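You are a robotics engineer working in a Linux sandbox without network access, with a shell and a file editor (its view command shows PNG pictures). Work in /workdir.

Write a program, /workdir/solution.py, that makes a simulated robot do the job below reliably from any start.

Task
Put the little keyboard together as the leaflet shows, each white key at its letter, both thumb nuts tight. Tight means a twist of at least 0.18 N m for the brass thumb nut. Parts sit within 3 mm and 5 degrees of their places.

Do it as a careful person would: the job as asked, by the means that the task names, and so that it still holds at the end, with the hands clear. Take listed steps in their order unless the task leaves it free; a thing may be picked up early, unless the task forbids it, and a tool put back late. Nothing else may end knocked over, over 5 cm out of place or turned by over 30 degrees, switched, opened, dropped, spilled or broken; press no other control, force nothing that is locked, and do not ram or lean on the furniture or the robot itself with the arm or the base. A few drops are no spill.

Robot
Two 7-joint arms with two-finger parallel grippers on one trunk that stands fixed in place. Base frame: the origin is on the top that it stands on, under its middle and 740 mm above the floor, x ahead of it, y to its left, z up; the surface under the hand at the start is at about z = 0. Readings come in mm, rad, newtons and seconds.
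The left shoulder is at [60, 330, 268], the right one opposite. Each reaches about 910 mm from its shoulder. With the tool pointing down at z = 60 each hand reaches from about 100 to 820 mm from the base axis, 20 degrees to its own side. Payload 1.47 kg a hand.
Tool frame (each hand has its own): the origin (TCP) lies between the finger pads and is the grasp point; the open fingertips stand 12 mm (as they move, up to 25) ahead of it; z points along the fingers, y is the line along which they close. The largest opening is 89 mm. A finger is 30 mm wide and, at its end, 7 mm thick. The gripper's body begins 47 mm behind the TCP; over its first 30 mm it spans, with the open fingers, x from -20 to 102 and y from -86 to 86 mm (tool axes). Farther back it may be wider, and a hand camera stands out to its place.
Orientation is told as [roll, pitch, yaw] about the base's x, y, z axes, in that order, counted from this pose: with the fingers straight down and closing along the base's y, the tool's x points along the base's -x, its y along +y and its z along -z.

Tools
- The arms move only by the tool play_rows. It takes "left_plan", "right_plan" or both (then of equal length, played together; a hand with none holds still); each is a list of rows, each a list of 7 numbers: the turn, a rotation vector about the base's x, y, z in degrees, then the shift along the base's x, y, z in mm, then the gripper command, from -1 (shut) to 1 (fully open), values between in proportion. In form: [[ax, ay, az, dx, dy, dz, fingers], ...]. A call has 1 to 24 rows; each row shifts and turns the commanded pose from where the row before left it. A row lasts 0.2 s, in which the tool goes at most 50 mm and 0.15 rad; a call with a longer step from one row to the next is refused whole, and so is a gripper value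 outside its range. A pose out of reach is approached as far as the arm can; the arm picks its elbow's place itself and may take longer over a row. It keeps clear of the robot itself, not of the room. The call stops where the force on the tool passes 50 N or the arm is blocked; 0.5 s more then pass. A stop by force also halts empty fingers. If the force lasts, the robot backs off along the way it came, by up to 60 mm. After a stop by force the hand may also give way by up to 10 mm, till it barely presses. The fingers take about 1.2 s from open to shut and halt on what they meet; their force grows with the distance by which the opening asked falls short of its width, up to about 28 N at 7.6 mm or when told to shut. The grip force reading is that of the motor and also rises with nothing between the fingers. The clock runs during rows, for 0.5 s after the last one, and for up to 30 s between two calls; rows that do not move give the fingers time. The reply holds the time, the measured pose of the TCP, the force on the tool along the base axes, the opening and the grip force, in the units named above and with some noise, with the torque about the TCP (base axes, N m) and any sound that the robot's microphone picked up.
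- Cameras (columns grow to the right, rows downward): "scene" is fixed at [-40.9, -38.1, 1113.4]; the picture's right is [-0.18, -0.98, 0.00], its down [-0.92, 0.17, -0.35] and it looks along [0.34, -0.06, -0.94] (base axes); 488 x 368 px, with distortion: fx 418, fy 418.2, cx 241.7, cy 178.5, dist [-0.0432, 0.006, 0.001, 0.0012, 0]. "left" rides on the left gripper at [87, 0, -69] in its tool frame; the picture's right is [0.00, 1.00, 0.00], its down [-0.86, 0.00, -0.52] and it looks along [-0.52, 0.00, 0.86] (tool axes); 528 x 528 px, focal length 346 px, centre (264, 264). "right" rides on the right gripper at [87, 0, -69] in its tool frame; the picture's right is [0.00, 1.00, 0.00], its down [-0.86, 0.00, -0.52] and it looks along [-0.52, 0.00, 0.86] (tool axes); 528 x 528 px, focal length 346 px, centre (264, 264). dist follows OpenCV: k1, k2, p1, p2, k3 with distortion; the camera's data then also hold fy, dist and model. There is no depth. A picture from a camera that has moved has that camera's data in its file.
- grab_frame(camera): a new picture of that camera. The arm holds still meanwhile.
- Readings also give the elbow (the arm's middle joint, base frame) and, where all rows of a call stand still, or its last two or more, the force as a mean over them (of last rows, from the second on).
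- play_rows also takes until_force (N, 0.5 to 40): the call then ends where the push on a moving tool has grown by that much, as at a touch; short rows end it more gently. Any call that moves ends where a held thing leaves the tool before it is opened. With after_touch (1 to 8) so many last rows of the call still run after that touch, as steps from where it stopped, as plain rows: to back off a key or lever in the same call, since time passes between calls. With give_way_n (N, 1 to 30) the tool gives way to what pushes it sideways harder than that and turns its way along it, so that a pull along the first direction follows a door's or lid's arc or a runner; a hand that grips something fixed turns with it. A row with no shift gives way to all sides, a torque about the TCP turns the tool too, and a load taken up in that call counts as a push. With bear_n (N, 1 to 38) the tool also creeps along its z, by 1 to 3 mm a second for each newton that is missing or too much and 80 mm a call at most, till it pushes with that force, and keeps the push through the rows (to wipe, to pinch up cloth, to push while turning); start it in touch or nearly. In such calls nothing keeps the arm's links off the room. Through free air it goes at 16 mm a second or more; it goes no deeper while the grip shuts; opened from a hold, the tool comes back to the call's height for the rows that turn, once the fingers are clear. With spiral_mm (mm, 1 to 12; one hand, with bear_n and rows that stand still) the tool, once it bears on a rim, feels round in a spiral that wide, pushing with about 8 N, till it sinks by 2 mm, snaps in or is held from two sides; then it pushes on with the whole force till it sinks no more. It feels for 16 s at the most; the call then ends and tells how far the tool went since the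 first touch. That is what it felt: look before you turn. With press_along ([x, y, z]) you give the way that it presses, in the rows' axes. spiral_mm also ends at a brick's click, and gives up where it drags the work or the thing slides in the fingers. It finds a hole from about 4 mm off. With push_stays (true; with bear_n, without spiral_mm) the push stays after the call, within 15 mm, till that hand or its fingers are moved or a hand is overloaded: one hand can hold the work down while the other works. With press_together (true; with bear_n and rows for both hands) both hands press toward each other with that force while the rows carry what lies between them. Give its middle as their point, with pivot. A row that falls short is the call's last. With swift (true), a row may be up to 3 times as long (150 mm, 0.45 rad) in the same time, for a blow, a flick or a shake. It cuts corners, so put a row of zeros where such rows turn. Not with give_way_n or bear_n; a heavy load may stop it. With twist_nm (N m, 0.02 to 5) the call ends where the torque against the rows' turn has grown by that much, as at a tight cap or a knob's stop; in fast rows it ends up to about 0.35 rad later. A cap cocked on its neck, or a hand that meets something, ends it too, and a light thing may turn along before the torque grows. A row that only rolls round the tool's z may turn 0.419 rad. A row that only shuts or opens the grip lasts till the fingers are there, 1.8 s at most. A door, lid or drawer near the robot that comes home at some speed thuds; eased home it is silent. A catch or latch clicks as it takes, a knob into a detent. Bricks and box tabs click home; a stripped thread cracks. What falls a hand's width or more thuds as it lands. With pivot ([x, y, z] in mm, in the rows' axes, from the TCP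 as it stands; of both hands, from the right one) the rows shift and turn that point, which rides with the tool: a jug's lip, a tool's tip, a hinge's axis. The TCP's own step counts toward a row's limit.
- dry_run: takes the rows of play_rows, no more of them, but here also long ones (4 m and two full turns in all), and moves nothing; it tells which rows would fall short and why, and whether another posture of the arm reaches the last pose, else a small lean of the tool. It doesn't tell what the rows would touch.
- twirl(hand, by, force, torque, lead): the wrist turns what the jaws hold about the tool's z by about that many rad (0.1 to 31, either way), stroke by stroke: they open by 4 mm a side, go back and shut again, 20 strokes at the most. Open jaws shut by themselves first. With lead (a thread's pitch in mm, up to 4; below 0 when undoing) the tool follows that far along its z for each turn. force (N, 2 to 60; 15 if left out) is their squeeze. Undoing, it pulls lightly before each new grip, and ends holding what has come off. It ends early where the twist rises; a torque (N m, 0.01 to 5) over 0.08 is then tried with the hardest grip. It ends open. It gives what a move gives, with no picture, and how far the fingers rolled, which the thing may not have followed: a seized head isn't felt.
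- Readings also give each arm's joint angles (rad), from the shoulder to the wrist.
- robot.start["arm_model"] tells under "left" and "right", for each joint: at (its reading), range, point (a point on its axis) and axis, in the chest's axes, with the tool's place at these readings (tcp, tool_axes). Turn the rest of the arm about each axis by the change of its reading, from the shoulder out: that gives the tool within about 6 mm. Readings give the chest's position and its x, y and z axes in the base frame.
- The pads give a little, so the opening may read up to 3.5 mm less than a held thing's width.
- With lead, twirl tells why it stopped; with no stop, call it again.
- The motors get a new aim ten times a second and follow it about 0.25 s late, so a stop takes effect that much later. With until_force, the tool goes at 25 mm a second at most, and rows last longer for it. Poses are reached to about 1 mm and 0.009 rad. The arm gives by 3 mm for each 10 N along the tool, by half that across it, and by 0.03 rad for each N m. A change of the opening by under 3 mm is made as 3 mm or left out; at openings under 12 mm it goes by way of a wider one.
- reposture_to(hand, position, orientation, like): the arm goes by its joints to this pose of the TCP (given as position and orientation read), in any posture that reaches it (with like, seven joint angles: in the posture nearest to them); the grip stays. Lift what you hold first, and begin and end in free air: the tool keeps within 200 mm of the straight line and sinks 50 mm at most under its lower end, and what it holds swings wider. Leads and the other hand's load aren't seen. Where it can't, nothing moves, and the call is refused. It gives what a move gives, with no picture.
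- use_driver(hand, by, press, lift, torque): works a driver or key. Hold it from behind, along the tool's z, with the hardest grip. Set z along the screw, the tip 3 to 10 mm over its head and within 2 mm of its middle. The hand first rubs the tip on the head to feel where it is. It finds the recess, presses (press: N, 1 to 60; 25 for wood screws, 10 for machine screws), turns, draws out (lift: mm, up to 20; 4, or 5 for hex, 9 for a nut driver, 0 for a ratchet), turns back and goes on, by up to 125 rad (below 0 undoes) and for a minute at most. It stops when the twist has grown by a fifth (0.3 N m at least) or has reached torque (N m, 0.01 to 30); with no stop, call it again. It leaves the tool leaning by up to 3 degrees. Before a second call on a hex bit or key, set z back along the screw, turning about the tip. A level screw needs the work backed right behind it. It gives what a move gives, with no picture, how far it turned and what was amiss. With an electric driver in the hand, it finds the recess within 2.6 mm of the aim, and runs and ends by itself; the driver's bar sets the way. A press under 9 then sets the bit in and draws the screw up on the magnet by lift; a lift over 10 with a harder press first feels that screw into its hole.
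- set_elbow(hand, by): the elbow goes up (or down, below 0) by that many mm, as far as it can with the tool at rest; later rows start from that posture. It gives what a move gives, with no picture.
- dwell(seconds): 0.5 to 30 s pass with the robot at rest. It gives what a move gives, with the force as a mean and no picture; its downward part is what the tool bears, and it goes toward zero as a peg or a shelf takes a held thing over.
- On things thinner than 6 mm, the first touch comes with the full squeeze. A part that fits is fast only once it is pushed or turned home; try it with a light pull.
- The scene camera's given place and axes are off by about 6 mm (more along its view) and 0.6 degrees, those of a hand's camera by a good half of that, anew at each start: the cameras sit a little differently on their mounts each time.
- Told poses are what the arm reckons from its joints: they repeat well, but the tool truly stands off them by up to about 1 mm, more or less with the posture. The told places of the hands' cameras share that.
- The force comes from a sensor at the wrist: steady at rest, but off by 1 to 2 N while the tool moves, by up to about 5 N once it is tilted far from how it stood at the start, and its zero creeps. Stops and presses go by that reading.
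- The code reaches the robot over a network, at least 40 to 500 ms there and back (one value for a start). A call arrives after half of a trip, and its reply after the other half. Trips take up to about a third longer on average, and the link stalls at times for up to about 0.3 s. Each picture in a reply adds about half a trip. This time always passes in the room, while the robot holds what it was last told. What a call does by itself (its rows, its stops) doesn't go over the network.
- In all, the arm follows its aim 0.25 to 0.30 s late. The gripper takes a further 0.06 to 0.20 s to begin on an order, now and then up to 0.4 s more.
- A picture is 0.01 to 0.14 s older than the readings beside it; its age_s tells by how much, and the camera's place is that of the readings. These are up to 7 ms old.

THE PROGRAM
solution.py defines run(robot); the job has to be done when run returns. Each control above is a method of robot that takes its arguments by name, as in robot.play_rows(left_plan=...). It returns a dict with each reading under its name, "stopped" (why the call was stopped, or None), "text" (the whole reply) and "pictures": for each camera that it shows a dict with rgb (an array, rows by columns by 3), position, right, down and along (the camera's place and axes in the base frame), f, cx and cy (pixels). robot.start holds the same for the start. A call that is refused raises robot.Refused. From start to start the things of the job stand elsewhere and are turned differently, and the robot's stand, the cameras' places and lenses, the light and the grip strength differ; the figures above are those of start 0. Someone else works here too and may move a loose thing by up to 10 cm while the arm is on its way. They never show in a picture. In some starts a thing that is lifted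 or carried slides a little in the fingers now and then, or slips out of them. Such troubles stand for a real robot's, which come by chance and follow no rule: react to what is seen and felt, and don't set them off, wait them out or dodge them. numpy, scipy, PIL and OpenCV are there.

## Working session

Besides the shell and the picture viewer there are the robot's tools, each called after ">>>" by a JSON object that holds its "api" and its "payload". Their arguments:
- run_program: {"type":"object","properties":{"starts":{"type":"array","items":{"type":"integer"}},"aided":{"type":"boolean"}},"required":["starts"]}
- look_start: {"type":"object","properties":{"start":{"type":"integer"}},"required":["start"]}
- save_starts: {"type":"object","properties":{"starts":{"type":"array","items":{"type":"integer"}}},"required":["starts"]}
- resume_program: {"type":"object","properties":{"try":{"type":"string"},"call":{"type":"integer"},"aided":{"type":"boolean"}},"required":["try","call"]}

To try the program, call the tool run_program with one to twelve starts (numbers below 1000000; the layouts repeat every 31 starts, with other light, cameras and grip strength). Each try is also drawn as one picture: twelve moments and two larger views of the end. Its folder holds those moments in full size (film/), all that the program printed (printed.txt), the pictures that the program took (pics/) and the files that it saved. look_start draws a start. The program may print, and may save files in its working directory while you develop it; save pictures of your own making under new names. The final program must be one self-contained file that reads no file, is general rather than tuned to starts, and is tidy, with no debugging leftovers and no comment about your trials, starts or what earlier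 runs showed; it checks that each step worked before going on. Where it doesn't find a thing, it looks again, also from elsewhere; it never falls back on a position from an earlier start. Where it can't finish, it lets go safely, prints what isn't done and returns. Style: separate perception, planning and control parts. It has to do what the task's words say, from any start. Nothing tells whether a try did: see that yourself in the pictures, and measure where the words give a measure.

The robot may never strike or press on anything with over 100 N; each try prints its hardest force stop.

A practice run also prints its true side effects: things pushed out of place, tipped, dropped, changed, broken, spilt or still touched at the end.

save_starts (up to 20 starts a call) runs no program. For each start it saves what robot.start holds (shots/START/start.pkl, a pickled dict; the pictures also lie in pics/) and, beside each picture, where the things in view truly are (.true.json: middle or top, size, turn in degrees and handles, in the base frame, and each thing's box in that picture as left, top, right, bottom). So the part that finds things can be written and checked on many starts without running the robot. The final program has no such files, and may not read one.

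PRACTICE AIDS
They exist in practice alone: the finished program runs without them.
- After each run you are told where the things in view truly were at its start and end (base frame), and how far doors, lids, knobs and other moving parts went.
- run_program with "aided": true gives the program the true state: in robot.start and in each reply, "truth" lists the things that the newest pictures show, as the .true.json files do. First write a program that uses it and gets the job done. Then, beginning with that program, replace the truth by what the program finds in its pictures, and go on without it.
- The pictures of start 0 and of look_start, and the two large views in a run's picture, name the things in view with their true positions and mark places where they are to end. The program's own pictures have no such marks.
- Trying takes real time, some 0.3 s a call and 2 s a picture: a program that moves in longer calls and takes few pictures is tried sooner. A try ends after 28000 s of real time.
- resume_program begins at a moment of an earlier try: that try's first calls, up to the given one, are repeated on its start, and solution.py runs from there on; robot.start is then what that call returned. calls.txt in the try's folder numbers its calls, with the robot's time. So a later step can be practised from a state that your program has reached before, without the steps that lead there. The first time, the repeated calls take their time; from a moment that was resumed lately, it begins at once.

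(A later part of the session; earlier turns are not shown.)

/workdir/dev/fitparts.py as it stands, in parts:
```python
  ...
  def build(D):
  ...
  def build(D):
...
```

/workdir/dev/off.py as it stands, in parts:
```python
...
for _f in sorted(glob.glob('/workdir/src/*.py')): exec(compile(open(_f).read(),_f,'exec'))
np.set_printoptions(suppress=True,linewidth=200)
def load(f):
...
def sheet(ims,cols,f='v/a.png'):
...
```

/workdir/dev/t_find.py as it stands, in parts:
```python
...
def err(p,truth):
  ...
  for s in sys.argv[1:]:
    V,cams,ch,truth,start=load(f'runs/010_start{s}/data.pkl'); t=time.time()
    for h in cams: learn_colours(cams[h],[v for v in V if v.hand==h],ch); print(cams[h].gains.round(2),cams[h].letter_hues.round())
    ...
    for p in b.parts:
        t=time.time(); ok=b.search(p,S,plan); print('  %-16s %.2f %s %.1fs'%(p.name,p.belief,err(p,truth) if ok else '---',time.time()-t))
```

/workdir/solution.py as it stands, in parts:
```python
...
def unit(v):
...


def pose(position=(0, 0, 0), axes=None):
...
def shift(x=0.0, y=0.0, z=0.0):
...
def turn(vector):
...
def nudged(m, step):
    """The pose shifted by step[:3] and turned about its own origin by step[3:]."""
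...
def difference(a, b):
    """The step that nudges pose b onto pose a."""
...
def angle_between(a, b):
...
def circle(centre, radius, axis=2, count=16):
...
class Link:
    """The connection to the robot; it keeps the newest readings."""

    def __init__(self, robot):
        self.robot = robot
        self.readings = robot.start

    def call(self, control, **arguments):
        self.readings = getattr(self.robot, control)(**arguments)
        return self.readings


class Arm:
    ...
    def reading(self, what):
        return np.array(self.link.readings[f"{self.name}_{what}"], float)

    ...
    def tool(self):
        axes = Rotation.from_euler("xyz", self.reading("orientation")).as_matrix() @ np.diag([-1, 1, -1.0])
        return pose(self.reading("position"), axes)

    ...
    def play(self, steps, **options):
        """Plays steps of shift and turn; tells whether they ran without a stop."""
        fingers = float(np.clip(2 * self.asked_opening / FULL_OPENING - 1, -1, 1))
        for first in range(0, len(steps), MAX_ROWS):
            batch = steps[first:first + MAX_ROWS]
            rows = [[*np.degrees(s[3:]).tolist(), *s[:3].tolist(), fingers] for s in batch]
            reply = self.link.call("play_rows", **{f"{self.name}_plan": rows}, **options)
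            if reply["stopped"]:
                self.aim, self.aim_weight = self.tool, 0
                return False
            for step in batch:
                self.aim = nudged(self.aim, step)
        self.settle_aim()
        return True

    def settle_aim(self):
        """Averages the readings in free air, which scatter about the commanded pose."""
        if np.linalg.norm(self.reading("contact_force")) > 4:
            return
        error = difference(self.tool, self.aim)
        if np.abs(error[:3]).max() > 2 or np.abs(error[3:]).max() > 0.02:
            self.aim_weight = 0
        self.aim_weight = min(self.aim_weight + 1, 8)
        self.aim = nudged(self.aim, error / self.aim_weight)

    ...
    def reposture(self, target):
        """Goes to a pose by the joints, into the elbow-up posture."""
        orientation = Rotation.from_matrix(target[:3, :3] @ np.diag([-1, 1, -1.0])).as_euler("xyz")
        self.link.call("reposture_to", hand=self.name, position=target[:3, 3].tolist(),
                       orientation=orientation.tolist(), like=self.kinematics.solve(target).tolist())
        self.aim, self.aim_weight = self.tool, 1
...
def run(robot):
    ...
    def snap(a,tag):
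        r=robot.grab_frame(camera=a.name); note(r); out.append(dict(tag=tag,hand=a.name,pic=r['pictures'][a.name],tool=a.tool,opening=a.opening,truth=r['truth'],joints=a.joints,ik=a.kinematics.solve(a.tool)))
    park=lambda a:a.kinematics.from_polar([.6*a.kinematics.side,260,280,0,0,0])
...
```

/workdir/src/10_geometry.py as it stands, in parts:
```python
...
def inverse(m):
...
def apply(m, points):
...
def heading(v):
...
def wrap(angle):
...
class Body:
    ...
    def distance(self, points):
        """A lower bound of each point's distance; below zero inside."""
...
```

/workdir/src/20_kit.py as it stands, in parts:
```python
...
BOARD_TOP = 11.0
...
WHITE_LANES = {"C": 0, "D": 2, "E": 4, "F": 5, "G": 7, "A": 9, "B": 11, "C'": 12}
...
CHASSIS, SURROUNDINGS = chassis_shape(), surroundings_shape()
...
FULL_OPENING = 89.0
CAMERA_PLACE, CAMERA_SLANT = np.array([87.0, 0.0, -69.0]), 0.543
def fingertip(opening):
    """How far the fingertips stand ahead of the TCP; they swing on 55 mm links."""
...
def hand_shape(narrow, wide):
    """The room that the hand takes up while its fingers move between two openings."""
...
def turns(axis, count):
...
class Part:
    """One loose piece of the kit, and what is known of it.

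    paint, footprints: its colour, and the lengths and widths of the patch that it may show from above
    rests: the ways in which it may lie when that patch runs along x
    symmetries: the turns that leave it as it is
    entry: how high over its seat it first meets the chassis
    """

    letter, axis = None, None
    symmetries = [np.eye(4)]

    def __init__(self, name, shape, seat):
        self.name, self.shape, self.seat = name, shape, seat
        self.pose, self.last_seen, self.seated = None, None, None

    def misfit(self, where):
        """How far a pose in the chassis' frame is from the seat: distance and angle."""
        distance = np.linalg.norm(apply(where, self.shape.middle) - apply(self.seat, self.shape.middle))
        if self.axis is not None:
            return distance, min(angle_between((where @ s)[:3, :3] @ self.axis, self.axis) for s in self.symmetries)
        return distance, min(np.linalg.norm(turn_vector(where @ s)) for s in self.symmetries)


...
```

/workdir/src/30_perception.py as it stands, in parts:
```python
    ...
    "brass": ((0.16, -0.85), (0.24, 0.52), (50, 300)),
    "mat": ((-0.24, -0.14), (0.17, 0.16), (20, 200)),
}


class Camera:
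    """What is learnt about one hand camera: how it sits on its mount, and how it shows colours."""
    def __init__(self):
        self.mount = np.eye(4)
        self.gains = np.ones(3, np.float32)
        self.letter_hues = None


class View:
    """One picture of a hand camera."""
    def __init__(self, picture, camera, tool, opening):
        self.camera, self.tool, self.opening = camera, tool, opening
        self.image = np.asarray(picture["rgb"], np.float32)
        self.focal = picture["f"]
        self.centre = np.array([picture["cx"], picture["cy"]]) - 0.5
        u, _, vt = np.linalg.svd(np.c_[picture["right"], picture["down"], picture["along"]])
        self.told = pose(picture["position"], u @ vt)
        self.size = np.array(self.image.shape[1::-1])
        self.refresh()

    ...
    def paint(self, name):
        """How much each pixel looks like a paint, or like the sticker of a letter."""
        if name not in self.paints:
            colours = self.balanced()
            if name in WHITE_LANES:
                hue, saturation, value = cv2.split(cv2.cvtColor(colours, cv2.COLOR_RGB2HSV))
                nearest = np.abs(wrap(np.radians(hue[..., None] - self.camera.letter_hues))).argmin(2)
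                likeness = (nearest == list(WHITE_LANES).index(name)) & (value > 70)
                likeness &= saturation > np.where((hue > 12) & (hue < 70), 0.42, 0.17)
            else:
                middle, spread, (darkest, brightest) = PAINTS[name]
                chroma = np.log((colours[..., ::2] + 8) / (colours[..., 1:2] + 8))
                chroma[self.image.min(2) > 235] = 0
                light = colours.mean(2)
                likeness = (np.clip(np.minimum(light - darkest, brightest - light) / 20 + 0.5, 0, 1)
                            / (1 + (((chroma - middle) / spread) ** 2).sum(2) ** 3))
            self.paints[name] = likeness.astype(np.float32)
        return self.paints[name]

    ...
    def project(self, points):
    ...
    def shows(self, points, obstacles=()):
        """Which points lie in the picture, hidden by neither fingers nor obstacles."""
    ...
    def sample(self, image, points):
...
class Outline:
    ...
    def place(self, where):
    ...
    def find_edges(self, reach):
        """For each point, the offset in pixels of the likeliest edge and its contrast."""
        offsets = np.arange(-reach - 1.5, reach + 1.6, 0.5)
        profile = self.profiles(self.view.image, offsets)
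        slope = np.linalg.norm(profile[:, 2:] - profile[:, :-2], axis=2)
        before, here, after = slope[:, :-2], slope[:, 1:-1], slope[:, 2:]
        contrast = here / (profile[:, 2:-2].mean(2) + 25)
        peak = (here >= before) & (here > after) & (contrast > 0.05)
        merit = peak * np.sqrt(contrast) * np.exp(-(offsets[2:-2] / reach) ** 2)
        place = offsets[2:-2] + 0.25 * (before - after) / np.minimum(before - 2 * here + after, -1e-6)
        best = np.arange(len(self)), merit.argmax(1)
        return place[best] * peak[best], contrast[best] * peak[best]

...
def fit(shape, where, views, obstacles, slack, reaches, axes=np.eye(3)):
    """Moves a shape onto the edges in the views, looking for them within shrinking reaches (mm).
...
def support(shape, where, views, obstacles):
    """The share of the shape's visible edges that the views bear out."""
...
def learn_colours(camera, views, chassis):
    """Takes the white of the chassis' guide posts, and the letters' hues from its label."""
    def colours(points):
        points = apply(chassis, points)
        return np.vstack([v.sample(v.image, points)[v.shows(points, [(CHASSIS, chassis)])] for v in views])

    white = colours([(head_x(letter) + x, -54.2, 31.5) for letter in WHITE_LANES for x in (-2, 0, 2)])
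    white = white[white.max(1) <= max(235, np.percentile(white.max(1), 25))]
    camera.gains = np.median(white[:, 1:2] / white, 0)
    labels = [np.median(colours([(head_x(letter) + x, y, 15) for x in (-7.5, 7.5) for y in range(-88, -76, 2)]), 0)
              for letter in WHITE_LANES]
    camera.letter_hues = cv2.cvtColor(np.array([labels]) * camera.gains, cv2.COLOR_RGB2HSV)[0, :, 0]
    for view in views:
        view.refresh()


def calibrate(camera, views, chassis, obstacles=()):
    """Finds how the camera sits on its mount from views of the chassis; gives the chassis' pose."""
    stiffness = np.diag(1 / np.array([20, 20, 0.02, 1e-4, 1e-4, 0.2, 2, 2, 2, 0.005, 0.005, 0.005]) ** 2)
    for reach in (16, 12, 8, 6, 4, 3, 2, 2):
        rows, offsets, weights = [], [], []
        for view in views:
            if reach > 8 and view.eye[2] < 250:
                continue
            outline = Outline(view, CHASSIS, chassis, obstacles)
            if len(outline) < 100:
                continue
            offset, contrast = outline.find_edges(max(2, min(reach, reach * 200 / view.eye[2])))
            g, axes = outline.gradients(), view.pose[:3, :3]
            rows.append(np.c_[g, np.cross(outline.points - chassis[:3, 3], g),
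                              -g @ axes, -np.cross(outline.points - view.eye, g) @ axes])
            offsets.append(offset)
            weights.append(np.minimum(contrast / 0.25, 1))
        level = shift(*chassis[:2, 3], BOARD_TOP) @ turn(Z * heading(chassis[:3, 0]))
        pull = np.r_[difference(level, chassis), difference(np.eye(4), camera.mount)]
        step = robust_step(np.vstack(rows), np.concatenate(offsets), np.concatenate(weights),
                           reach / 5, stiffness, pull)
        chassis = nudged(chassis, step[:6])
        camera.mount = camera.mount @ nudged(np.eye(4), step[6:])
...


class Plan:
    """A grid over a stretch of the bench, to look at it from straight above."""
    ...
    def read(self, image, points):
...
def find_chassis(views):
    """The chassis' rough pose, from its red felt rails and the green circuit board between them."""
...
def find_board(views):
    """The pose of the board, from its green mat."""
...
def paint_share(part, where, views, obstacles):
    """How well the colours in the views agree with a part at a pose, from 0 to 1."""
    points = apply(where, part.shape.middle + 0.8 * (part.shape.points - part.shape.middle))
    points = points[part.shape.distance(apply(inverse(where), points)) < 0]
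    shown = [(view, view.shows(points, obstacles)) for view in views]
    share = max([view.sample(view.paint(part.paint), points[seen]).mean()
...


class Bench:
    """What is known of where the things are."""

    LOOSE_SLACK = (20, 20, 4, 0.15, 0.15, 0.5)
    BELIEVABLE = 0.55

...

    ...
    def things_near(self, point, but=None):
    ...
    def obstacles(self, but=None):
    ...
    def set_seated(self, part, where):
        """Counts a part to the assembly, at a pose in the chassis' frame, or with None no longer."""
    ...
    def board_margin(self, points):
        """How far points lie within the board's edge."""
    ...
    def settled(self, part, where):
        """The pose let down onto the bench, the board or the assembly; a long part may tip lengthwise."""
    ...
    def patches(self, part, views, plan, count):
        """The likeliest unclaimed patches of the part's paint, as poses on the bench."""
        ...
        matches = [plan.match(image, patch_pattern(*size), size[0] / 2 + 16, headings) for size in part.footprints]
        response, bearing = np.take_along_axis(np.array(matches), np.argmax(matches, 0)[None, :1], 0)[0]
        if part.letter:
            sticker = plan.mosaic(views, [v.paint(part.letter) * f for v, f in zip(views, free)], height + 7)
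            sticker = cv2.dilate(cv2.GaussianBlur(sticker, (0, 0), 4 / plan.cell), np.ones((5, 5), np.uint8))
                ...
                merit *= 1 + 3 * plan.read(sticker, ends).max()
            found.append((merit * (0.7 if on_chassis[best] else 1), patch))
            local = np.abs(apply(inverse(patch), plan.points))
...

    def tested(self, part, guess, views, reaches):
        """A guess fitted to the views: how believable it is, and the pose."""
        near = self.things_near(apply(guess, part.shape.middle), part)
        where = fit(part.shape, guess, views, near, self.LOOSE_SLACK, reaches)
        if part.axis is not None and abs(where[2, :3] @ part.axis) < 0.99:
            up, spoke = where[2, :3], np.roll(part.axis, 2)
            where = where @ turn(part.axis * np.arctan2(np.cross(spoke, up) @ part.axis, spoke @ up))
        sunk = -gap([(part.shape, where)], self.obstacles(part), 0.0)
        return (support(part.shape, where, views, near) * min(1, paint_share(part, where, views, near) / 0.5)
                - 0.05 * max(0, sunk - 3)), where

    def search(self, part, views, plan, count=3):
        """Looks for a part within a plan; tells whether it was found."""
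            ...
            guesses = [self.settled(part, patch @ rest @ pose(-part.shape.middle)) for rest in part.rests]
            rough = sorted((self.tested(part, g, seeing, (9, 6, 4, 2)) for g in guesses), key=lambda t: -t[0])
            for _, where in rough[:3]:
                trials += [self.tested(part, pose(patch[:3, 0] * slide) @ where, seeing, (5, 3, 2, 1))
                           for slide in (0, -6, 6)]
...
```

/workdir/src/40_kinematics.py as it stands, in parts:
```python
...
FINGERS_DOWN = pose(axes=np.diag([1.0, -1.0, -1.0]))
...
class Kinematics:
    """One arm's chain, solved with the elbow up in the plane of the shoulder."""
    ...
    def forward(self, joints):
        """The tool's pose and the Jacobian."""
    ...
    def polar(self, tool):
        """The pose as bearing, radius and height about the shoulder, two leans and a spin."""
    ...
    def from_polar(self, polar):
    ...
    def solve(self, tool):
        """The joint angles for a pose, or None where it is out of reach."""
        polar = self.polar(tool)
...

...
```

```bash
cd /workdir; python3 - <<'E'
p='/workdir/src/30_perception.py'; s=open(p).read()
s=s.replace("self.letter_hues = None","self.letter_hues = self.letter_saturations = None")
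s=s.replace('''                nearest = np.abs(wrap(np.radians(hue[..., None] - self.camera.letter_hues))).argmin(2)
                likeness = (nearest == list(WHITE_LANES).index(name)) & (value > 70)
                likeness &= saturation > np.where((hue > 12) & (hue < 70), 0.42, 0.17)
''','''                index = list(WHITE_LANES).index(name)
                off = np.abs(wrap(np.radians(hue[..., None] - self.camera.letter_hues)))
                likeness = ((off.argmin(2) == index) & (off[..., index] < 0.4) & (value > 80)
                            & (saturation > 0.6 * self.camera.letter_saturations[index]))
''')
s=s.replace("camera.gains = np.median(white[:, 1:2] / white, 0)","camera.gains = np.median(white[:, 1:2] / white, 0) * IVORY")
s=s.replace("    camera.letter_hues = cv2.cvtColor(np.array([labels]) * camera.gains, cv2.COLOR_RGB2HSV)[0, :, 0]\n","    labels = cv2.cvtColor(np.array([labels]) * camera.gains, cv2.COLOR_RGB2HSV)[0]\n    camera.letter_hues, camera.letter_saturations, _ = labels.T\n")
s=s.replace('''(20, 200)),
}
''','''(20, 200)),
}
IVORY = np.array([1.04, 1.0, 0.93], np.float32)
''').replace("Takes the white of the chassis' guide posts, and","Takes the colour cast from the chassis' ivory guide posts, and")
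open(p,'w').write(s)
E
(python3 dev/t_find.py 4 9 >/tmp/a & python3 dev/t_find.py 12 21 > /tmp/b; wait; cat /tmp/a /tmp/b | tr -s ' ')
```

```text
[0.99 1. 1.02] [ 4. 29. 49. 114. 184. 221. 279. 335.]
[0.98 1. 1.04] [ 5. 29. 52. 112. 187. 224. 274. 330.]
4 [409. 150.] 0.0 0.7
 white key C 0.84 [-0.2 0.6 1.3] yaw -0 tilt 0/0 2.5s
 white key D 0.88 [0.2 0.9 0.9] yaw 0 tilt 2/0 1.5s
 white key E 0.87 [-0. 1.1 0.8] yaw 0 tilt 1/0 1.6s
 white key F 0.80 [ 0.1 1.2 -0.4] yaw -1 tilt 8/0 1.2s
 white key G 0.91 [0.3 0.7 1.6] yaw -0 tilt 2/0 1.3s
 white key A 0.89 [0. 0.9 0.8] yaw -0 tilt 2/0 1.6s
 white key B 0.91 [0.3 0.9 0.9] yaw -0 tilt 0/0 1.3s
 white key C' 0.94 [-0.1 0.7 0.1] yaw 0 tilt 7/6 1.3s
 black key 1 0.76 [-2.4 -0.5 -0.5] yaw -2 tilt 4/0 2.0s
 black key 2 0.82 [-2.1 -1.1 -0.2] yaw -2 tilt 4/0 2.0s
 black key 3 0.74 [-1.4 -1.2 0.2] yaw -1 tilt 3/0 2.9s
 black key 4 0.71 [-0.7 -1.3 -1.4] yaw -1 tilt 1/0 3.3s
 black key 5 0.64 [-83.9 214.1 22.3] yaw 89 tilt 172/0 3.3s
 pitch wheel 0.84 [-1.8 1.4 1. ] yaw -1 tilt 0/0 0.6s
 modulation wheel 0.83 [-0.8 1. 1.5] yaw -1 tilt 69/103 0.6s
 hinge cover 0.87 [-0.7 0.9 -1.4] yaw 0 tilt 6/6 1.2s
 thumb nut 1 0.79 ? 0.6s
 thumb nut 2 0.78 ? 0.5s
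[1.02 1. 1.05] [ 5. 28. 47. 113. 186. 221. 276. 330.]
[1.02 1. 1.02] [ 6. 29. 50. 112. 185. 221. 279. 328.]
9 [409. -51.] 0.0 0.6
 white key C 0.91 [0.9 0.2 0.3] yaw -0 tilt 0/0 2.3s
 white key D 0.95 [0.9 0. 0.2] yaw 0 tilt 0/0 1.4s
 white key E 0.69 [0.3 1.3 3.2] yaw -1 tilt 14/0 3.0s
 white key F 0.97 [ 1. 0.2 -0. ] yaw -0 tilt 0/0 1.3s
 white key G 0.94 [0.9 0.1 0.4] yaw -0 tilt 0/0 1.5s
 white key A 0.95 [1. 0.1 0.3] yaw -0 tilt 0/0 1.7s
 white key B 0.93 [0.9 0.3 0.2] yaw 0 tilt 0/0 1.6s
 white key C' 0.96 [ 0.9 0.3 -0.4] yaw 0 tilt 1/0 1.3s
 black key 1 0.87 [-0.5 0.2 0.2] yaw 0 tilt 1/0 2.1s
 black key 2 0.88 [ 0.3 -0.1 -0.8] yaw -0 tilt 1/0 2.0s
 black key 3 0.85 [ 0.2 -0.6 -0.3] yaw -0 tilt 1/0 2.0s
 black key 4 0.84 [-0.1 -0.1 -0.3] yaw 0 tilt 1/0 2.1s
 black key 5 0.85 [ 0. -0.2 -0.4] yaw -0 tilt 0/0 2.1s
 pitch wheel 0.89 [-0.7 -0.2 -2.7] yaw 0 tilt 0/0 0.5s
 modulation wheel 0.83 [ 0. -0.4 -0.7] yaw 0 tilt 1/0 0.7s
 hinge cover 0.93 [-0.1 -0.6 1. ] yaw 0 tilt 4/4 1.2s
 thumb nut 1 0.87 [ 0. -0.5 -0.1] yaw 65 tilt 2/0 0.7s
 thumb nut 2 0.88 [-85.5 -69.2 -0.2] yaw 71 tilt 5/0 0.5s
[0.94 1. 1.12] [ 4. 28. 48. 114. 187. 224. 281. 336.]
[0.94 1. 1.09] [ 5. 29. 51. 112. 187. 223. 279. 333.]
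12 [361. -99.] 0.0 0.7
 white key C 0.67 [-1.5 2.8 1.5] yaw -1 tilt 13/0 3.2s
 white key D 0.92 [-1. 1.5 2.7] yaw 0 tilt 0/0 1.3s
 white key E 0.86 [-0.7 1.6 -1.3] yaw 0 tilt 1/0 1.7s
 white key F 0.96 [-2.1 1.1 0.5] yaw 0 tilt 3/0 1.0s
 white key G 0.96 [-1. 1.9 0.5] yaw -0 tilt 1/0 1.0s
 white key A 0.80 [-1. 0.6 -0.3] yaw 0 tilt 1/0 1.5s
 white key B 0.77 [-1.3 1.3 0.4] yaw -0 tilt 2/0 1.5s
 white key C' 0.92 [-0.3 2. 2.1] yaw 0 tilt 0/0 1.3s
 black key 1 0.92 [-0.2 -0.3 -0.4] yaw 0 tilt 1/0 2.1s
 black key 2 0.87 [ 0.8 -0.6 -1.3] yaw 0 tilt 1/0 2.0s
 black key 3 0.85 [ 0.9 -1.1 -1. ] yaw -0 tilt 1/0 2.0s
 black key 4 0.88 [ 0.7 -0.4 -1. ] yaw 0 tilt 0/0 2.1s
 black key 5 0.89 [ 1. 0. -1.5] yaw 0 tilt 0/0 2.0s
 pitch wheel 0.82 [ 0.3 -0.6 -1. ] yaw 0 tilt 0/0 0.7s
 modulation wheel 0.64 [-4.1 -0.3 -0.9] yaw 5 tilt 61/110 0.9s
 hinge cover 0.73 ? 2.2s
 thumb nut 1 0.90 ? 0.6s
 thumb nut 2 0.83 ? 0.4s
[1.03 1. 1.09] [ 6. 29. 49. 112. 186. 222. 276. 324.]
[1.02 1. 1.09] [ 7. 30. 52. 110. 185. 222. 281. 327.]
21 [409. 150.] 0.0 0.6
 white key C 0.95 [0.5 0.8 0.4] yaw -0 tilt 0/0 2.3s
 white key D 0.93 [0.5 0.6 0.5] yaw 0 tilt 0/0 1.4s
 white key E 0.96 [0.4 1. 0.5] yaw 0 tilt 0/0 1.6s
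 white key F 0.97 [0.4 0.8 0.1] yaw -0 tilt 1/0 1.3s
 white key G 0.96 [0.5 0.9 0.7] yaw -0 tilt 0/0 1.5s
 white key A 0.93 [0.4 0.6 0.5] yaw 0 tilt 0/0 1.8s
 white key B 0.95 [0.6 0.7 0.4] yaw 0 tilt 0/0 1.7s
 white key C' 0.95 [-0. 0.3 1.1] yaw 1 tilt 59/60 1.3s
 black key 1 0.81 [ 0.2 0.6 -0.4] yaw -0 tilt 1/0 3.0s
 black key 2 0.89 [ 0.9 0.6 -1.2] yaw 0 tilt 1/0 2.8s
 black key 3 0.75 [ 0.4 0.4 -1.7] yaw -0 tilt 2/0 3.1s
 black key 4 0.63 [-83.6 196.8 23.7] yaw 89 tilt 172/0 3.3s
 black key 5 0.66 [ 0.6 -0.4 -1.6] yaw 0 tilt 12/11 2.8s
 pitch wheel 0.85 [0.3 0.5 1.1] yaw 1 tilt 3/0 0.6s
 modulation wheel 0.86 [-0.3 0.7 -0.9] yaw 1 tilt 0/0 1.1s
 hinge cover 0.94 [-0.9 0.9 -1.6] yaw -0 tilt 8/8 1.2s
 thumb nut 1 0.86 [-0.5 0.2 0.2] yaw 78 tilt 7/0 0.6s
 thumb nut 2 0.80 [-1.3 -0.4 1.8] yaw -80 tilt 17/0 0.5s/workdir/src/30_perception.py:152: RuntimeWarning: invalid value encountered in sqrt
  merit = peak * np.sqrt(contrast) * np.exp(-(offsets[2:-2] / reach) ** 2)
```

```bash
cd /workdir; python3 - <<'E'
p='/workdir/src/30_perception.py'; s=open(p).read()
s=s.replace("contrast = here / (profile[:, 2:-2].mean(2) + 25)","contrast = here / (np.abs(profile[:, 2:-2].mean(2)) + 25)")
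s=s.replace('''    points = apply(where, part.shape.middle + 0.8 * (part.shape.points - part.shape.middle))
    points = points[part.shape.distance(apply(inverse(where), points)) < 0]
''','''    points = apply(where, part.core)
''')
s=s.replace('''    LOOSE_SLACK = (20, 20, 4, 0.15, 0.15, 0.5)
''','''    LEVEL_SLACK = (20, 20, 0.2, 0.005, 0.005, 0.5)
    LOOSE_SLACK = (20, 20, 4, 0.15, 0.15, 0.5)
''')
s=s.replace('''    def tested(self, part, guess, views, reaches):''','''    def tested(self, part, guess, views, level_reaches, free_reaches):''')
s=s.replace('''        where = fit(part.shape, guess, views, near, self.LOOSE_SLACK, reaches)
''','''        where = fit(part.shape, guess, views, near, self.LEVEL_SLACK, level_reaches)
        where = fit(part.shape, where, views, near, self.LOOSE_SLACK, free_reaches)
''')
s=s.replace('''        sunk = -gap([(part.shape, where)], self.obstacles(part), 0.0)
        return (support(part.shape, where, views, near) * min(1, paint_share(part, where, views, near) / 0.5)
                - 0.05 * max(0, sunk - 3)), where
''','''        obstacles = self.obstacles(part)
        sunk = np.any([shape.distance(apply(inverse(place) @ where, part.core)) < 0 for shape, place in obstacles], 0)
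        afloat = max(0, gap([(part.shape, where)], obstacles) - 5)
        return (support(part.shape, where, views, near) * min(1, paint_share(part, where, views, near) / 0.5)
                - sunk.mean() - 0.03 * afloat), where
''')
s=s.replace("seeing, (9, 6, 4, 2))","seeing, (9, 6, 4), (4, 2))").replace("seeing, (5, 3, 2, 1))","seeing, (), (4, 3, 2, 1))")
open(p,'w').write(s)
p='/workdir/src/20_kit.py'; s=open(p).read()
s=s.replace('''        self.pose, self.last_seen, self.seated = None, None, None
''','''        self.pose, self.last_seen, self.seated = None, None, None
        points = np.random.default_rng(0).uniform(shape.low, shape.high, (400, 3))
        self.core = points[shape.distance(points) < -1.5]
''')
open(p,'w').write(s)
E
cat > dev/t6.py <<'E'
__name__='x'; exec(open('dev/t_find.py').read())
for s in sys.argv[1:]:
    V,cams,ch,truth,start=load(f'runs/010_start{s}/data.pkl')
    for h in cams: learn_colours(cams[h],[v for v in V if v.hand==h],ch)
    S=[v for v in V if v.tag=='survey']; b=Bench(); b.chassis=ch; b.board=find_board(S)
    plan=Plan((60,b.board[1,3]-620),(720,b.board[1,3]+620),2)
    print([t['centre'] for t in truth if 'black' in t['name']])
    print([(p[:2,3].tolist(),round(np.degrees(heading(p[:3,0])))) for p in b.patches(b.parts[8],S,plan,12)])
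    for p in b.parts[8:13]:
        t=time.time(); ok=b.search(p,S,plan); print('  %-16s %.2f %s %.1fs'%(p.name,p.belief,err(p,truth) if ok else '---',time.time()-t))
E
(python3 dev/t6.py 4 >/tmp/a & python3 dev/t6.py 21 > /tmp/b; wait; cat /tmp/a /tmp/b | tr -s ' ')
```

```text
[[493.0, -65.0, 26.0], [493.0, -110.0, 26.0], [623.0, -152.0, 10.0], [502.0, -193.0, 26.0], [570.0, -277.0, 26.0]]
[([566.0, -278.0], 0), ([500.0, -196.0], 33), ([490.0, -112.0], 0), ([492.0, -66.0], 3), ([410.0, 142.0], 90), ([522.0, 94.0], 90), ([522.0, 164.0], 90), ([648.0, 318.0], 72), ([410.0, 72.0], 90), ([384.0, 262.0], 90), ([414.0, 290.0], 0), ([410.0, 212.0], 90)]
 black key 1 0.76 [-2.4 -0.5 -0.5] yaw -2 tilt 4/0 1.9s
 black key 2 0.81 [-2.1 -1.1 -0.2] yaw -2 tilt 4/0 1.9s
 black key 3 0.74 [-1.3 -1.2 0.2] yaw -1 tilt 3/0 2.9s
 black key 4 0.71 [-0.7 -1.2 -1.4] yaw -1 tilt 1/0 3.1s
 black key 5 0.60 [-86.2 202.5 18.4] yaw 88 tilt 178/0 3.2s
[[493.0, -65.0, 26.0], [494.0, -144.0, 26.0], [586.0, -153.0, 26.0], [482.0, -183.0, 26.0], [472.0, -312.0, 24.0]]
[([494.0, -144.0], 168), ([592.0, -154.0], 75), ([482.0, -184.0], 174), ([492.0, -64.0], 3), ([410.0, 138.0], 90), ([410.0, 68.0], 90), ([522.0, 106.0], 90), ([522.0, 176.0], 90), ([522.0, 36.0], 90), ([376.0, 258.0], 87), ([410.0, 208.0], 90), ([514.0, 258.0], 90)]
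 black key 1 0.82 [ 0.2 0.6 -0.4] yaw -0 tilt 1/0 2.6s
 black key 2 0.89 [ 0.9 0.6 -1.2] yaw 0 tilt 1/0 2.7s
 black key 3 0.73 [ 0.8 0.3 -1.6] yaw -0 tilt 2/0 3.0s
 black key 4 0.61 [-83.4 217.6 23.4] yaw 88 tilt 173/0 3.2s
 black key 5 0.68 [ 0.7 -0.4 -1.7] yaw 0 tilt 12/11 2.8s
```

```bash
cd /workdir; cat > dev/t7.py <<'E'
__name__='x'; exec(open('dev/t_find.py').read())
ims=[]
for s in (4,21):
    V,cams,ch,truth,start=load(f'runs/010_start{s}/data.pkl')
    for h in cams: learn_colours(cams[h],[v for v in V if v.hand==h],ch)
    for v in [v for v in V if v.tag=='survey' and v.hand=='right'][:2]:
        c=tuple(map(float,v.project(np.array([520,-190,20.]))))
        for im in (v.image[...,::-1],np.dstack([v.paint(n)*255 for n in('black','mat','grey')])):
            ims.append(cv2.resize(cv2.getRectSubPix(np.ascontiguousarray(im).astype(np.uint8),(280,260),c),None,fx=1.2,fy=1.2))
sheet(ims,4)
E
python3 dev/t7.py
```

```text
(no output)
```

View /workdir/v/a.png

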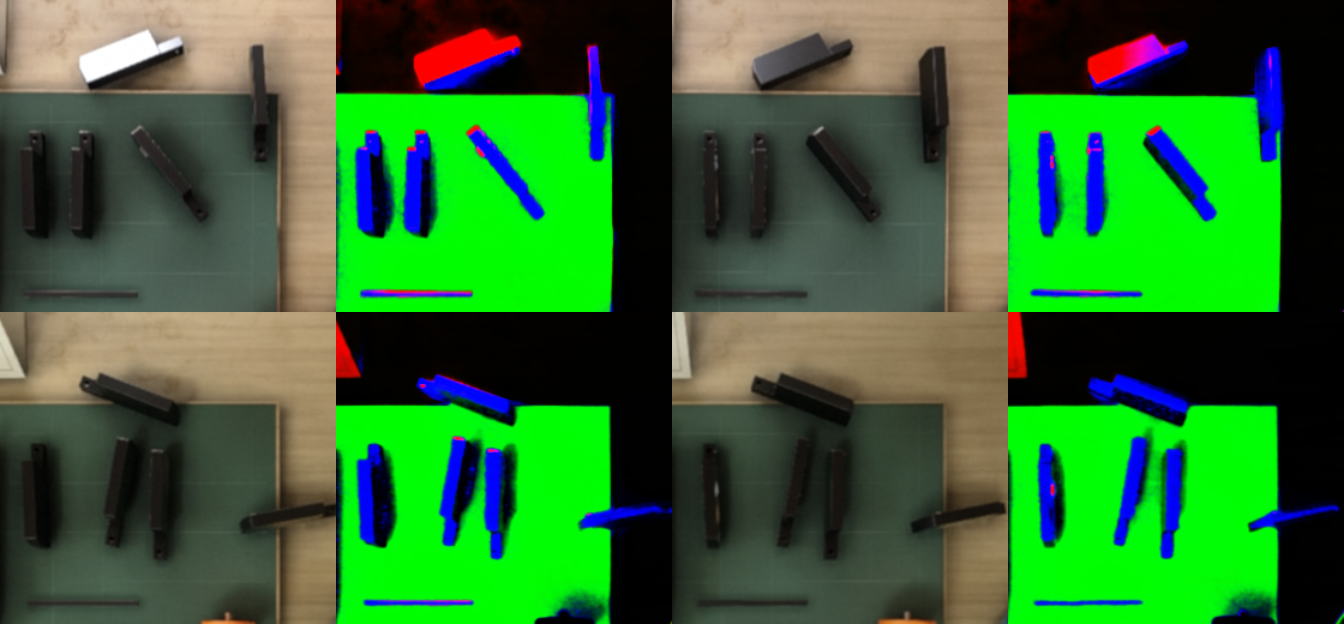

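```bash
cd /workdir; python3 - <<'E'
p='/workdir/src/30_perception.py'; s=open(p).read()
s=s.replace('''            self.paints[name] = likeness.astype(np.float32)''','''            if name == "black":
                likeness = np.maximum(likeness, GLINT * self.paint("grey"))
            self.paints[name] = likeness.astype(np.float32)''')
s=s.replace('''IVORY = np.array([1.04, 1.0, 0.93], np.float32)
''','''IVORY = np.array([1.04, 1.0, 0.93], np.float32)
GLINT = 0.6  # how much a bright colourless spot counts as shiny black
''')
s=s.replace('''        response, bearing = np.take_along_axis(np.array(matches), np.argmax(matches, 0)[None, :1], 0)[0]
''','''        response, bearing = np.take_along_axis(np.array(matches), np.argmax(matches, 0)[None, :1], 0)[0]
        response[on_chassis] = 0
''')
s=s.replace("found.append((merit * (0.7 if on_chassis[best] else 1), patch))","found.append((merit, patch))")
a=s.index("    def search(self, part, views, plan")
s=s[:a]+'''    def search(self, part, views, plan, guesses=()):
        """Looks for a part at some guessed poses and within a plan; tells whether it was found."""
        trials = [self.tested(part, guess, views, (4,), (4, 3, 2, 1)) for guess in guesses]
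        for patch in self.patches(part, views, plan, 3):
            seeing = [v for v in views if v.shows(circle(patch[:3, 3] + 20 * Z, 20)).mean() > 0.7]
            seeing = sorted(seeing, key=lambda v: np.linalg.norm(v.eye - patch[:3, 3]))[:3]
            rests = [self.settled(part, patch @ rest @ pose(-part.shape.middle)) for rest in part.rests]
            rough = sorted((self.tested(part, r, seeing, (9, 6, 4), (4, 2)) for r in rests), key=lambda t: -t[0])
            for _, where in rough[:3]:
                trials += [self.tested(part, pose(patch[:3, 0] * slide) @ where, seeing, (), (4, 3, 2, 1))
                           for slide in (0, -6, 6)]
            if max(belief for belief, _ in trials) > 0.75:
                break
        belief, where = max(trials, key=lambda t: t[0], default=(0, None))
        part.belief = belief  #DEV
        note("search", part.name, belief, where, part)  #DEV
        part.pose = where if belief > self.BELIEVABLE else None
        if part.pose is not None:
            part.last_seen = where
        return part.pose is not None

    def whole_plan(self):
        x, y = self.board[:2, 3]
        return Plan((20, y - 680), (x + 360, y + 680), 2)

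    def locate(self, part, views):
        """Looks for a part around where it was last seen, and checks on the others in view."""
        x, y, _ = apply(part.last_seen, part.shape.middle)
        plan, gone = Plan((x - 260, y - 260), (x + 260, y + 260), 2), []
        for other in self.parts:
            if other is not part and other.pose is not None and all(
                    v.shows(apply(other.pose, other.core)).mean() > 0.8 for v in views):
                belief, where = self.tested(other, other.pose, views, (3,), (3, 2, 1))
                other.pose = where if belief > self.BELIEVABLE else None
                gone += [other] * (other.pose is None)
        found = self.search(part, views, plan, [part.last_seen])
        for other in gone:
            self.search(other, views, plan)
        return found

    def still_there(self, part, earlier, view):
        """Refines a part's pose with a new view; tells whether that view bears it out."""
        near = self.things_near(apply(part.pose, part.shape.middle), part)
        _, where = self.tested(part, part.pose, earlier + [view], (), (2, 1, 1))
        closest = fit(part.shape, where, [view], near, (0.3, 0.3, 0.3, 0.005, 0.005, 0.005), (1, 1))
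        note("still", part.name, support(part.shape, closest, [view], near), where, part)  #DEV
        if support(part.shape, closest, [view], near) < 0.45:
            return False
        part.pose = part.last_seen = where
        return True

    def track_chassis(self, views, obstacles=(), reaches=(3, 2, 1, 0.5)):
        """Refines the chassis' pose; tells whether the views show it there."""
        where = fit(self.assembly, self.chassis, views, obstacles, (10, 10, 0.1, 1e-4, 1e-4, 0.1), reaches)
        note("chassis", "", support(self.assembly, where, views, obstacles), where)  #DEV
        if support(self.assembly, where, views, obstacles) < 0.5:
            return False
        self.chassis = where
        return True

    def sits(self, part, views):
        """The part's pose in the chassis' frame if the views show it in its seat, else None."""
        others = [(CHASSIS, self.chassis)] + [(p.shape, self.chassis @ p.seated)
                                              for p in self.parts if p.seated is not None and p is not part]
        where = fit(part.shape, self.chassis @ part.seat, views, others, (1, 1, 1, 0.02, 0.02, 0.02), (2, 1.5, 1))
        local = inverse(self.chassis) @ where
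        distance, angle = part.misfit(local)
        note("sits", part.name, support(part.shape, where, views, others), where, part, difference(local, part.seat))  #DEV
        return local if distance < 2.5 and angle < 0.07 and support(part.shape, where, views, others) > 0.45 else None


def find_in_hand(part, expected, view):
    """A held part's pose in the tool frame; between the pads it can only slide and swivel."""
    slack = (8, 0.1, 2, 0.002, 0.002 if part.axis is X and abs(expected[1, 0]) > 0.9 else 0.1, 0.004)
    pads = shift(z=fingertip(view.opening) - 5)

    def tested(slide, sink, swivel):
        guess = view.tool @ shift(slide, 0, sink) @ pads @ turn(Y * swivel) @ inverse(pads) @ expected
        where = fit(part.shape, guess, [view], (), slack, (2.5, 1.5, 1, 0.5), view.tool[:3, :3])
        return support(part.shape, where, [view], ()) - 0.01 * any((slide, sink, swivel)), where

    trials = [tested(slide, 0, 0) for slide in (0, -4, 4, -8, 8)] + [tested(0, 4, 0), tested(0, 0, 0.1), tested(0, 0, -0.1)]
    if max(belief for belief, _ in trials) < 0.8:
        trials += [tested(*way) for way in itertools.product(range(-12, 13, 4), (0, 4), (-0.35, -0.2, -0.08, 0.08, 0.2))]
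    belief, where = max(trials, key=lambda t: t[0])
    note("inhand", part.name, belief, where, part, difference(inverse(view.tool) @ where, expected))  #DEV
    return inverse(view.tool) @ where if belief > 0.4 else None
'''
open(p,'w').write(s)

p='/workdir/src/20_kit.py'; s=open(p).read()
s=s.replace("    entry: how high over its seat it first meets the chassis\n","    entry: how high over its seat it first meets the chassis\n    pose, last_seen: where it lies loose, and where it is to be looked for\n    seated: its pose in the chassis' frame, once it is in place\n")
open(p,'w').write(s)
E
cat > src/50_planning.py <<'E'


CLEAR_HEIGHT = 100.0  # hand and load stay above this on their way
APPROACH = 32.0
MEETING_PLACE = np.array([400.0, 0.0, 190.0])


def lean(tool):
    return angle_between(tool[:3, 2], -Z)


def backed_off(tool, distance):
    return tool @ shift(z=-distance)


def hand_at(tool, narrow, wide):
    return [(hand_shape(int(narrow), round(wide)), tool)]


class Hold:
    """A part in a hand: the grip, and the part's pose in the tool frame."""

    def __init__(self, part, grip, symmetry):
        self.part, self.grip, self.width = part, grip, grip.width
        self.pose = inverse(symmetry @ grip.tool)
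        self.release = self.width + 5.5


def lowest_point(tool, hold):
    low = apply(tool, hand_shape(10, 89).corners)[:, 2].min()
    return min(low, apply(tool @ hold.pose, hold.part.shape.corners)[:, 2].min()) if hold else low


def lifted(tool, hold=None):
    """The pose raised until hand and load are clear of all that lies on the bench."""
    return shift(z=max(0, CLEAR_HEIGHT - lowest_point(tool, hold))) @ tool


def overview_pose(x, y, height=420.0):
    """The tool's pose that has the camera look straight down from a place."""
    return shift(x, y, height) @ turn(-Y * CAMERA_SLANT) @ FINGERS_DOWN @ pose(-CAMERA_PLACE)


class Planner:
    """Chooses hands, grips, places and ways. An arm is given by its Kinematics."""

    def __init__(self, bench, arms):
        self.bench, self.arms = bench, arms

    def other(self, arm):
        return next(a for a in self.arms if a is not arm)

    def room(self, placed, but=None):
        return gap(placed, self.bench.obstacles(but))

    def parking(self, arm):
        board_y = 0 if self.bench.board is None else self.bench.board[1, 3]
        return arm.from_polar([arm.side * np.clip(0.6 + arm.side * board_y / 400, 0, 1.1), 260, 280, 0, 0, 0])

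    def way(self, arm, joints, target, hold, depth=2):
        """The poses by which an arm that moves by its joints gets to a target without dipping or brushing."""
        end = arm.solve(target)
        if end is None or depth == 0 or self.bench.board is None:
            return [target]
        tools = [arm.forward(joints + share * (end - joints))[0] for share in np.linspace(0, 1, 9)]
        moved = [thing for tool in tools[1:-1]
                 for thing in hand_at(tool, 10, 89) + ([(hold.part.shape, tool @ hold.pose)] if hold else [])]
        brushes = gap(moved, self.bench.obstacles()[-2:]) < 15
        if not brushes and min(lowest_point(tool, hold) for tool in tools) > CLEAR_HEIGHT - 12:
            return [target]
        middle = (arm.polar(tools[0]) + arm.polar(target)) / 2
        middle[1:3] = (np.clip(middle[1], 330, 450), middle[2] + 60) if brushes else (middle[1], middle[2] + 10)
        via = lifted(arm.from_polar(middle), hold)
        if arm.solve(via) is None:
            return [target]
        return self.way(arm, joints, via, hold, depth - 1) + self.way(arm, arm.solve(via), target, hold, depth - 1)

    def viewpoints(self, arm, point, height=165.0):
        """Two poses from which an arm's camera sees a point from near by and from either side."""
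        bearing, radius = arm.polar(pose(point))[:2]
        poses = []
        for side in (-1, 1):
            for nearer in range(0, 200, 20):
                reach = np.clip(radius, 215, 650) - nearer
                tool = arm.from_polar([bearing + side * 60 / reach, reach, height, 0, 0, -side * 60 / reach])
                if arm.solve(tool) is not None and self.room(hand_at(tool, 89, 89)) > 20:
                    poses.append(tool)
                    break
        return poses

    def seating(self, arm, hold):
        """The seat for a held part in the chassis' frame, and how far above it the fingers must let go."""
        if not hold.grip.seats:
            return None
        seats = [hold.part.seat @ symmetry for symmetry in hold.part.symmetries]
        options = [(seat, self.bench.chassis @ seat @ inverse(hold.pose)) for seat in seats]
        options = [(seat, tool) for seat, tool in options if lean(tool) < 0.22]
        for seat, tool in sorted(options, key=lambda o: lean(o[1]) + 0.02 * abs(arm.polar(o[1])[5])):
            if arm.reaches(tool, lifted(tool, hold)):
                for drop in range(11):
                    if self.room(hand_at(shift(z=drop) @ tool, hold.width, hold.release), hold.part) > 0.7:
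                        return seat, drop
        return None

    def grasp_opening(self, part, tool, width):
        """The widest opening with which the fingers fit around a part, and the room that they then have."""
        rooms = [(self.room(hand_at(tool, width, width + extra), part), width + extra) for extra in (18, 13, 8)]
        room, opening = max(rooms, key=lambda r: min(round(r[0]), 4))
        return opening, room

    def pick(self, part, where, busy=None, direct=False):
        """The best arm, hold and opening to take a part that lies at a pose, or None."""
        options = []
        for symmetry, grip in itertools.product(part.symmetries, part.grips):
            tool = where @ symmetry @ grip.tool
            if lean(tool) < 1.0 and (grip.seats or not direct):
                for arm in self.arms:
                    _, radius, _, _, _, spin = arm.polar(tool)
                    cost = (grip.cost + lean(tool) + 0.05 * (arm is not busy) + 0.03 * abs(spin)
                            + max(0, radius - 600) / 300 + (0 if grip.seats else 2 if grip.along[2] < 0 else 4))
                    options.append((cost, arm, Hold(part, grip, symmetry), tool))
        best, least = None, np.inf
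        for cost, arm, hold, tool in sorted(options, key=lambda o: o[0]):
            if cost >= least:
                break
            if not arm.reaches(tool, backed_off(tool, APPROACH), lifted(backed_off(tool, APPROACH)), lifted(tool, hold)):
                continue
            opening, room = self.grasp_opening(part, tool, hold.width)
            if room < 1 or gap(hand_at(tool, opening, opening), [(part.shape, where)]) < 2:
                continue
            cost += 0.2 * max(0, 3 - room) + 0.02 * (hold.width + 18 - opening)
            if hold.grip.seats:
                seating = self.seating(arm, hold)
                cost += 0.05 * seating[1] if seating else np.inf if direct else 2
            elif hold.grip.along[2] >= 0 and cost < least and not self.handover(arm, hold):
                continue
            if cost < least:
                best, least = (arm, hold, opening), cost
        return best

    def resting_place(self, arm, hold):
        """The tool's pose that sets a held part upright on a free spot of the board, handy for seating it."""
        part, bench = hold.part, self.bench
        plan = Plan(bench.board[:2, 3] - (240, 520), bench.board[:2, 3] + (240, 520), 4)
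        free = bench.board_margin(plan.points) > -8
        for shape, where in bench.obstacles(part):
            points = apply(inverse(where), plan.points[free] + Z * (BOARD_TOP + 7))
            free[free] = shape.distance(points) > 5
        space = cv2.distanceTransform(free.astype(np.uint8), cv2.DIST_L2, 3) * plan.cell
        usual = Hold(part, min(part.grips, key=lambda g: g.cost), np.eye(4))
        takers = [a for a in self.arms if self.seating(a, usual)] or self.arms
        options = []
        for spot in plan.points[::5, ::5][space[::5, ::5] > 20]:
            strain = {a: max(0, abs(np.hypot(*(spot - a.shoulder)[:2]) - 450) - 130) / 100 for a in self.arms}
            for way in turns(Z, 8):
                where = (pose(spot + Z * BOARD_TOP, bench.chassis[:3, :3]) @ way
                         @ shift(*-part.shape.middle[:2], -part.shape.low[2]))
                room = plan.read(space, apply(where, part.core)).min()
                if room > 16:
                    options.append((strain[arm] + min(strain[a] for a in takers) + 0.1 * abs(heading(way[:3, 0]))
                                    - min(room, 40) / 40 + np.linalg.norm(spot - bench.chassis[:3, 3]) / 2000, where))
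        makeshift = None
        for _, where in sorted(options, key=lambda o: o[0])[:400]:
            tools = [where @ symmetry @ inverse(hold.pose) for symmetry in part.symmetries]
            tool = min(tools, key=lambda t: lean(t) + 0.02 * abs(arm.polar(t)[5]))
            if arm.reaches(tool, lifted(tool, hold)) and self.room(hand_at(tool, hold.width, hold.width + 13), part) > 1:
                if self.pick(part, where, direct=True):
                    return tool
                makeshift = tool if makeshift is None else makeshift
        return makeshift

    def handover(self, giver, hold):
        """How the other hand takes a part from nearer its top: both tools' poses and the new hold."""
        part, taker, options = hold.part, self.other(giver), []
        for symmetry, grip in itertools.product(part.symmetries, part.grips):
            relative = hold.pose @ symmetry @ grip.tool
            apart = angle_between(Z, relative[:3, 2])
            if 1.3 < apart < 2.1 and grip.along[2] < hold.grip.along[2]:
                options.append((grip.cost + abs(apart - 1.6) + 0.2 * abs(relative[0, 2] * relative[1, 2]),
                                relative, Hold(part, grip, symmetry)))
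        giving = hand_at(np.eye(4), hold.width, hold.width + 13)
        for _, relative, taken in sorted(options, key=lambda o: o[0]):
            if gap(giving, hand_at(relative, taken.width, taken.width + 18)) < 5:
                continue
            up, across = -unit(Z + relative[:3, 2]), unit(Z - relative[:3, 2]) * taker.side
            for yaw in (0, 0.4, -0.4, 0.8, -0.8):
                tool = (pose(MEETING_PLACE) @ turn(Z * yaw) @ pose(axes=[np.cross(across, up), across, up])
                        @ shift(z=-fingertip(hold.width)))
                if (giver.reaches(tool, backed_off(tool, 50))
                        and taker.reaches(tool @ relative, backed_off(tool @ relative, 50))):
                    return tool, tool @ relative, taken
        return None
E
cat >> src/40_kinematics.py <<'E'

    def reaches(self, *tools):
        return all(self.solve(tool) is not None for tool in tools)
E
cat > src/60_control.py <<'E'


# =============================================================================
# Control
# =============================================================================

MAX_ROWS = 24
ROW_TURN = 0.14
TOUCH_FORCE = 5.0


class Setback(Exception):
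    """A step did not work; the job looks again and starts it anew."""


class Link:
    """The connection to the robot; it keeps the newest readings."""

    def __init__(self, robot):
        self.robot = robot
        self.readings = robot.start

    def call(self, control, **arguments):
        try:
            self.readings = getattr(self.robot, control)(**arguments)
        except self.robot.Refused as refusal:
            raise Setback(f"{control} was refused: {refusal}") from refusal
        return self.readings


class Arm:
    """Moves one arm and keeps track of the pose that it was last told to take, and of what it holds."""

    def __init__(self, link, name):
        self.link, self.name = link, name
        self.kinematics = Kinematics(link.robot.start, name)
        self.camera = Camera()
        self.hold = None
        self.asked_opening = self.opening
        self.aim, self.aim_weight = self.tool, 1

    def reading(self, what):
        return np.array(self.link.readings[f"{self.name}_{what}"], float)

    @property
    def tool(self):
        axes = Rotation.from_euler("xyz", self.reading("orientation")).as_matrix() @ np.diag([-1, 1, -1.0])
        return pose(self.reading("position"), axes)

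    @property
    def opening(self):
        return float(self.reading("opening"))

    @property
    def joints(self):
        return self.reading("joint angles")

    @property
    def load(self):
        """What it holds, as a list of (shape, pose) pairs."""
        return [(self.hold.part.shape, self.tool @ self.hold.pose)] if self.hold else []

    def look(self):
        picture = self.link.robot.grab_frame(camera=self.name)["pictures"][self.name]
        return View(picture, self.camera, self.tool, self.opening)

    def play(self, steps, **options):
        """Plays steps of shift and turn; gives the reason if they were stopped."""
        fingers = float(np.clip(2 * self.asked_opening / FULL_OPENING - 1, -1, 1))
        for first in range(0, len(steps), MAX_ROWS):
            batch = steps[first:first + MAX_ROWS]
            rows = [[*np.degrees(s[3:]).tolist(), *s[:3].tolist(), fingers] for s in batch]
            stopped = self.link.call("play_rows", **{f"{self.name}_plan": rows}, **options)["stopped"]
            if stopped:
                self.aim, self.aim_weight = self.tool, 0
                return stopped
            for step in batch:
                self.aim = nudged(self.aim, step)
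        self.settle_aim()
        return None

    def settle_aim(self):
        """Averages the readings in free air, which scatter about the commanded pose."""
        if np.linalg.norm(self.reading("contact_force")) > 4 + 4 * lean(self.aim):
            return
        error = difference(self.tool, self.aim)
        if np.abs(error[:3]).max() > 2 or np.abs(error[3:]).max() > 0.02:
            self.aim_weight = 0
        self.aim_weight = min(self.aim_weight + 1, 8)
        self.aim = nudged(self.aim, error / self.aim_weight)

    def steps_to(self, target, stride):
        step = difference(target, self.aim)
        count = int(max(np.linalg.norm(step[:3]) / stride, np.linalg.norm(step[3:]) / ROW_TURN)) + 1
        return [step / count] * count

    def check(self, stopped=None):
        if self.hold and self.opening < self.hold.width - 4.5:
            raise Setback("it left the fingers")
        if stopped:
            raise Setback(f"the arm stopped: {stopped}")

    def move(self, target, stride=25.0):
        """Goes straight to a pose near by."""
        self.check(self.play(self.steps_to(target, stride)))

    def feel(self, target, stride=4.0, force=TOUCH_FORCE):
        """Goes straight towards a pose until it touches something; gives the distance that is left."""
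        self.play(self.steps_to(target, stride), until_force=force)
        self.check()
        return float(np.linalg.norm(difference(target, self.tool)[:3]))

    def reposture(self, target):
        """Goes to a pose by the joints, into the elbow-up posture."""
        joints = self.kinematics.solve(target)
        if joints is None:
            raise Setback("the place is out of reach")
        orientation = Rotation.from_matrix(target[:3, :3] @ np.diag([-1, 1, -1.0])).as_euler("xyz")
        reply = self.link.call("reposture_to", hand=self.name, position=target[:3, 3].tolist(),
                               orientation=orientation.tolist(), like=joints.tolist())
        self.aim, self.aim_weight = self.tool, 1
        self.check(reply["stopped"])

    def set_opening(self, opening):
        self.asked_opening = opening
        if abs(self.opening - opening) > 2:
            self.play([np.zeros(6)] * 2)

    def grasp(self, hold):
        """Shuts the fingers; tells whether what they met is as wide as the part."""
        wide = self.asked_opening
        self.set_opening(0)
        note("grasp", hold.part.name, self.opening, self.tool)  #DEV
        if -3.5 < self.opening - hold.width < 2.5:
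            self.hold = hold
        else:
            self.set_opening(wide)
        return self.hold is not None

    def release(self, opening):
        self.hold = None
        self.set_opening(opening)

    def screw(self, torque, lead):
        """Turns what is between the fingers on; tells whether the twist rose to the torque."""
        self.hold, stopped = None, None
        for _ in range(5):
            stopped = self.link.call("twirl", hand=self.name, by=31, force=15, torque=torque, lead=lead)["stopped"]
            note("twirl", stopped, self.opening, self.tool)  #DEV
            if stopped:
                break
        self.aim, self.aim_weight, self.asked_opening = self.tool, 1, self.opening
        return "torque" in (stopped or "")
E
cat > src/70_job.py <<'E'


# =============================================================================
# The job
# =============================================================================

ATTEMPTS = 8
NUT_TORQUE, NUT_LEAD = 0.25, 1.0


class Job:
    def __init__(self, robot):
        link = Link(robot)
        self.arms = {arm.kinematics: arm for arm in (Arm(link, "left"), Arm(link, "right"))}
        self.bench = Bench()
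        self.planner = Planner(self.bench, list(self.arms))
        self.busy = None

    # ----- Getting about -----

    def rise(self, arm):
        if lowest_point(arm.aim, arm.hold) < CLEAR_HEIGHT - 5:
            arm.move(lifted(arm.aim, arm.hold))

    def travel(self, arm, target):
        self.rise(arm)
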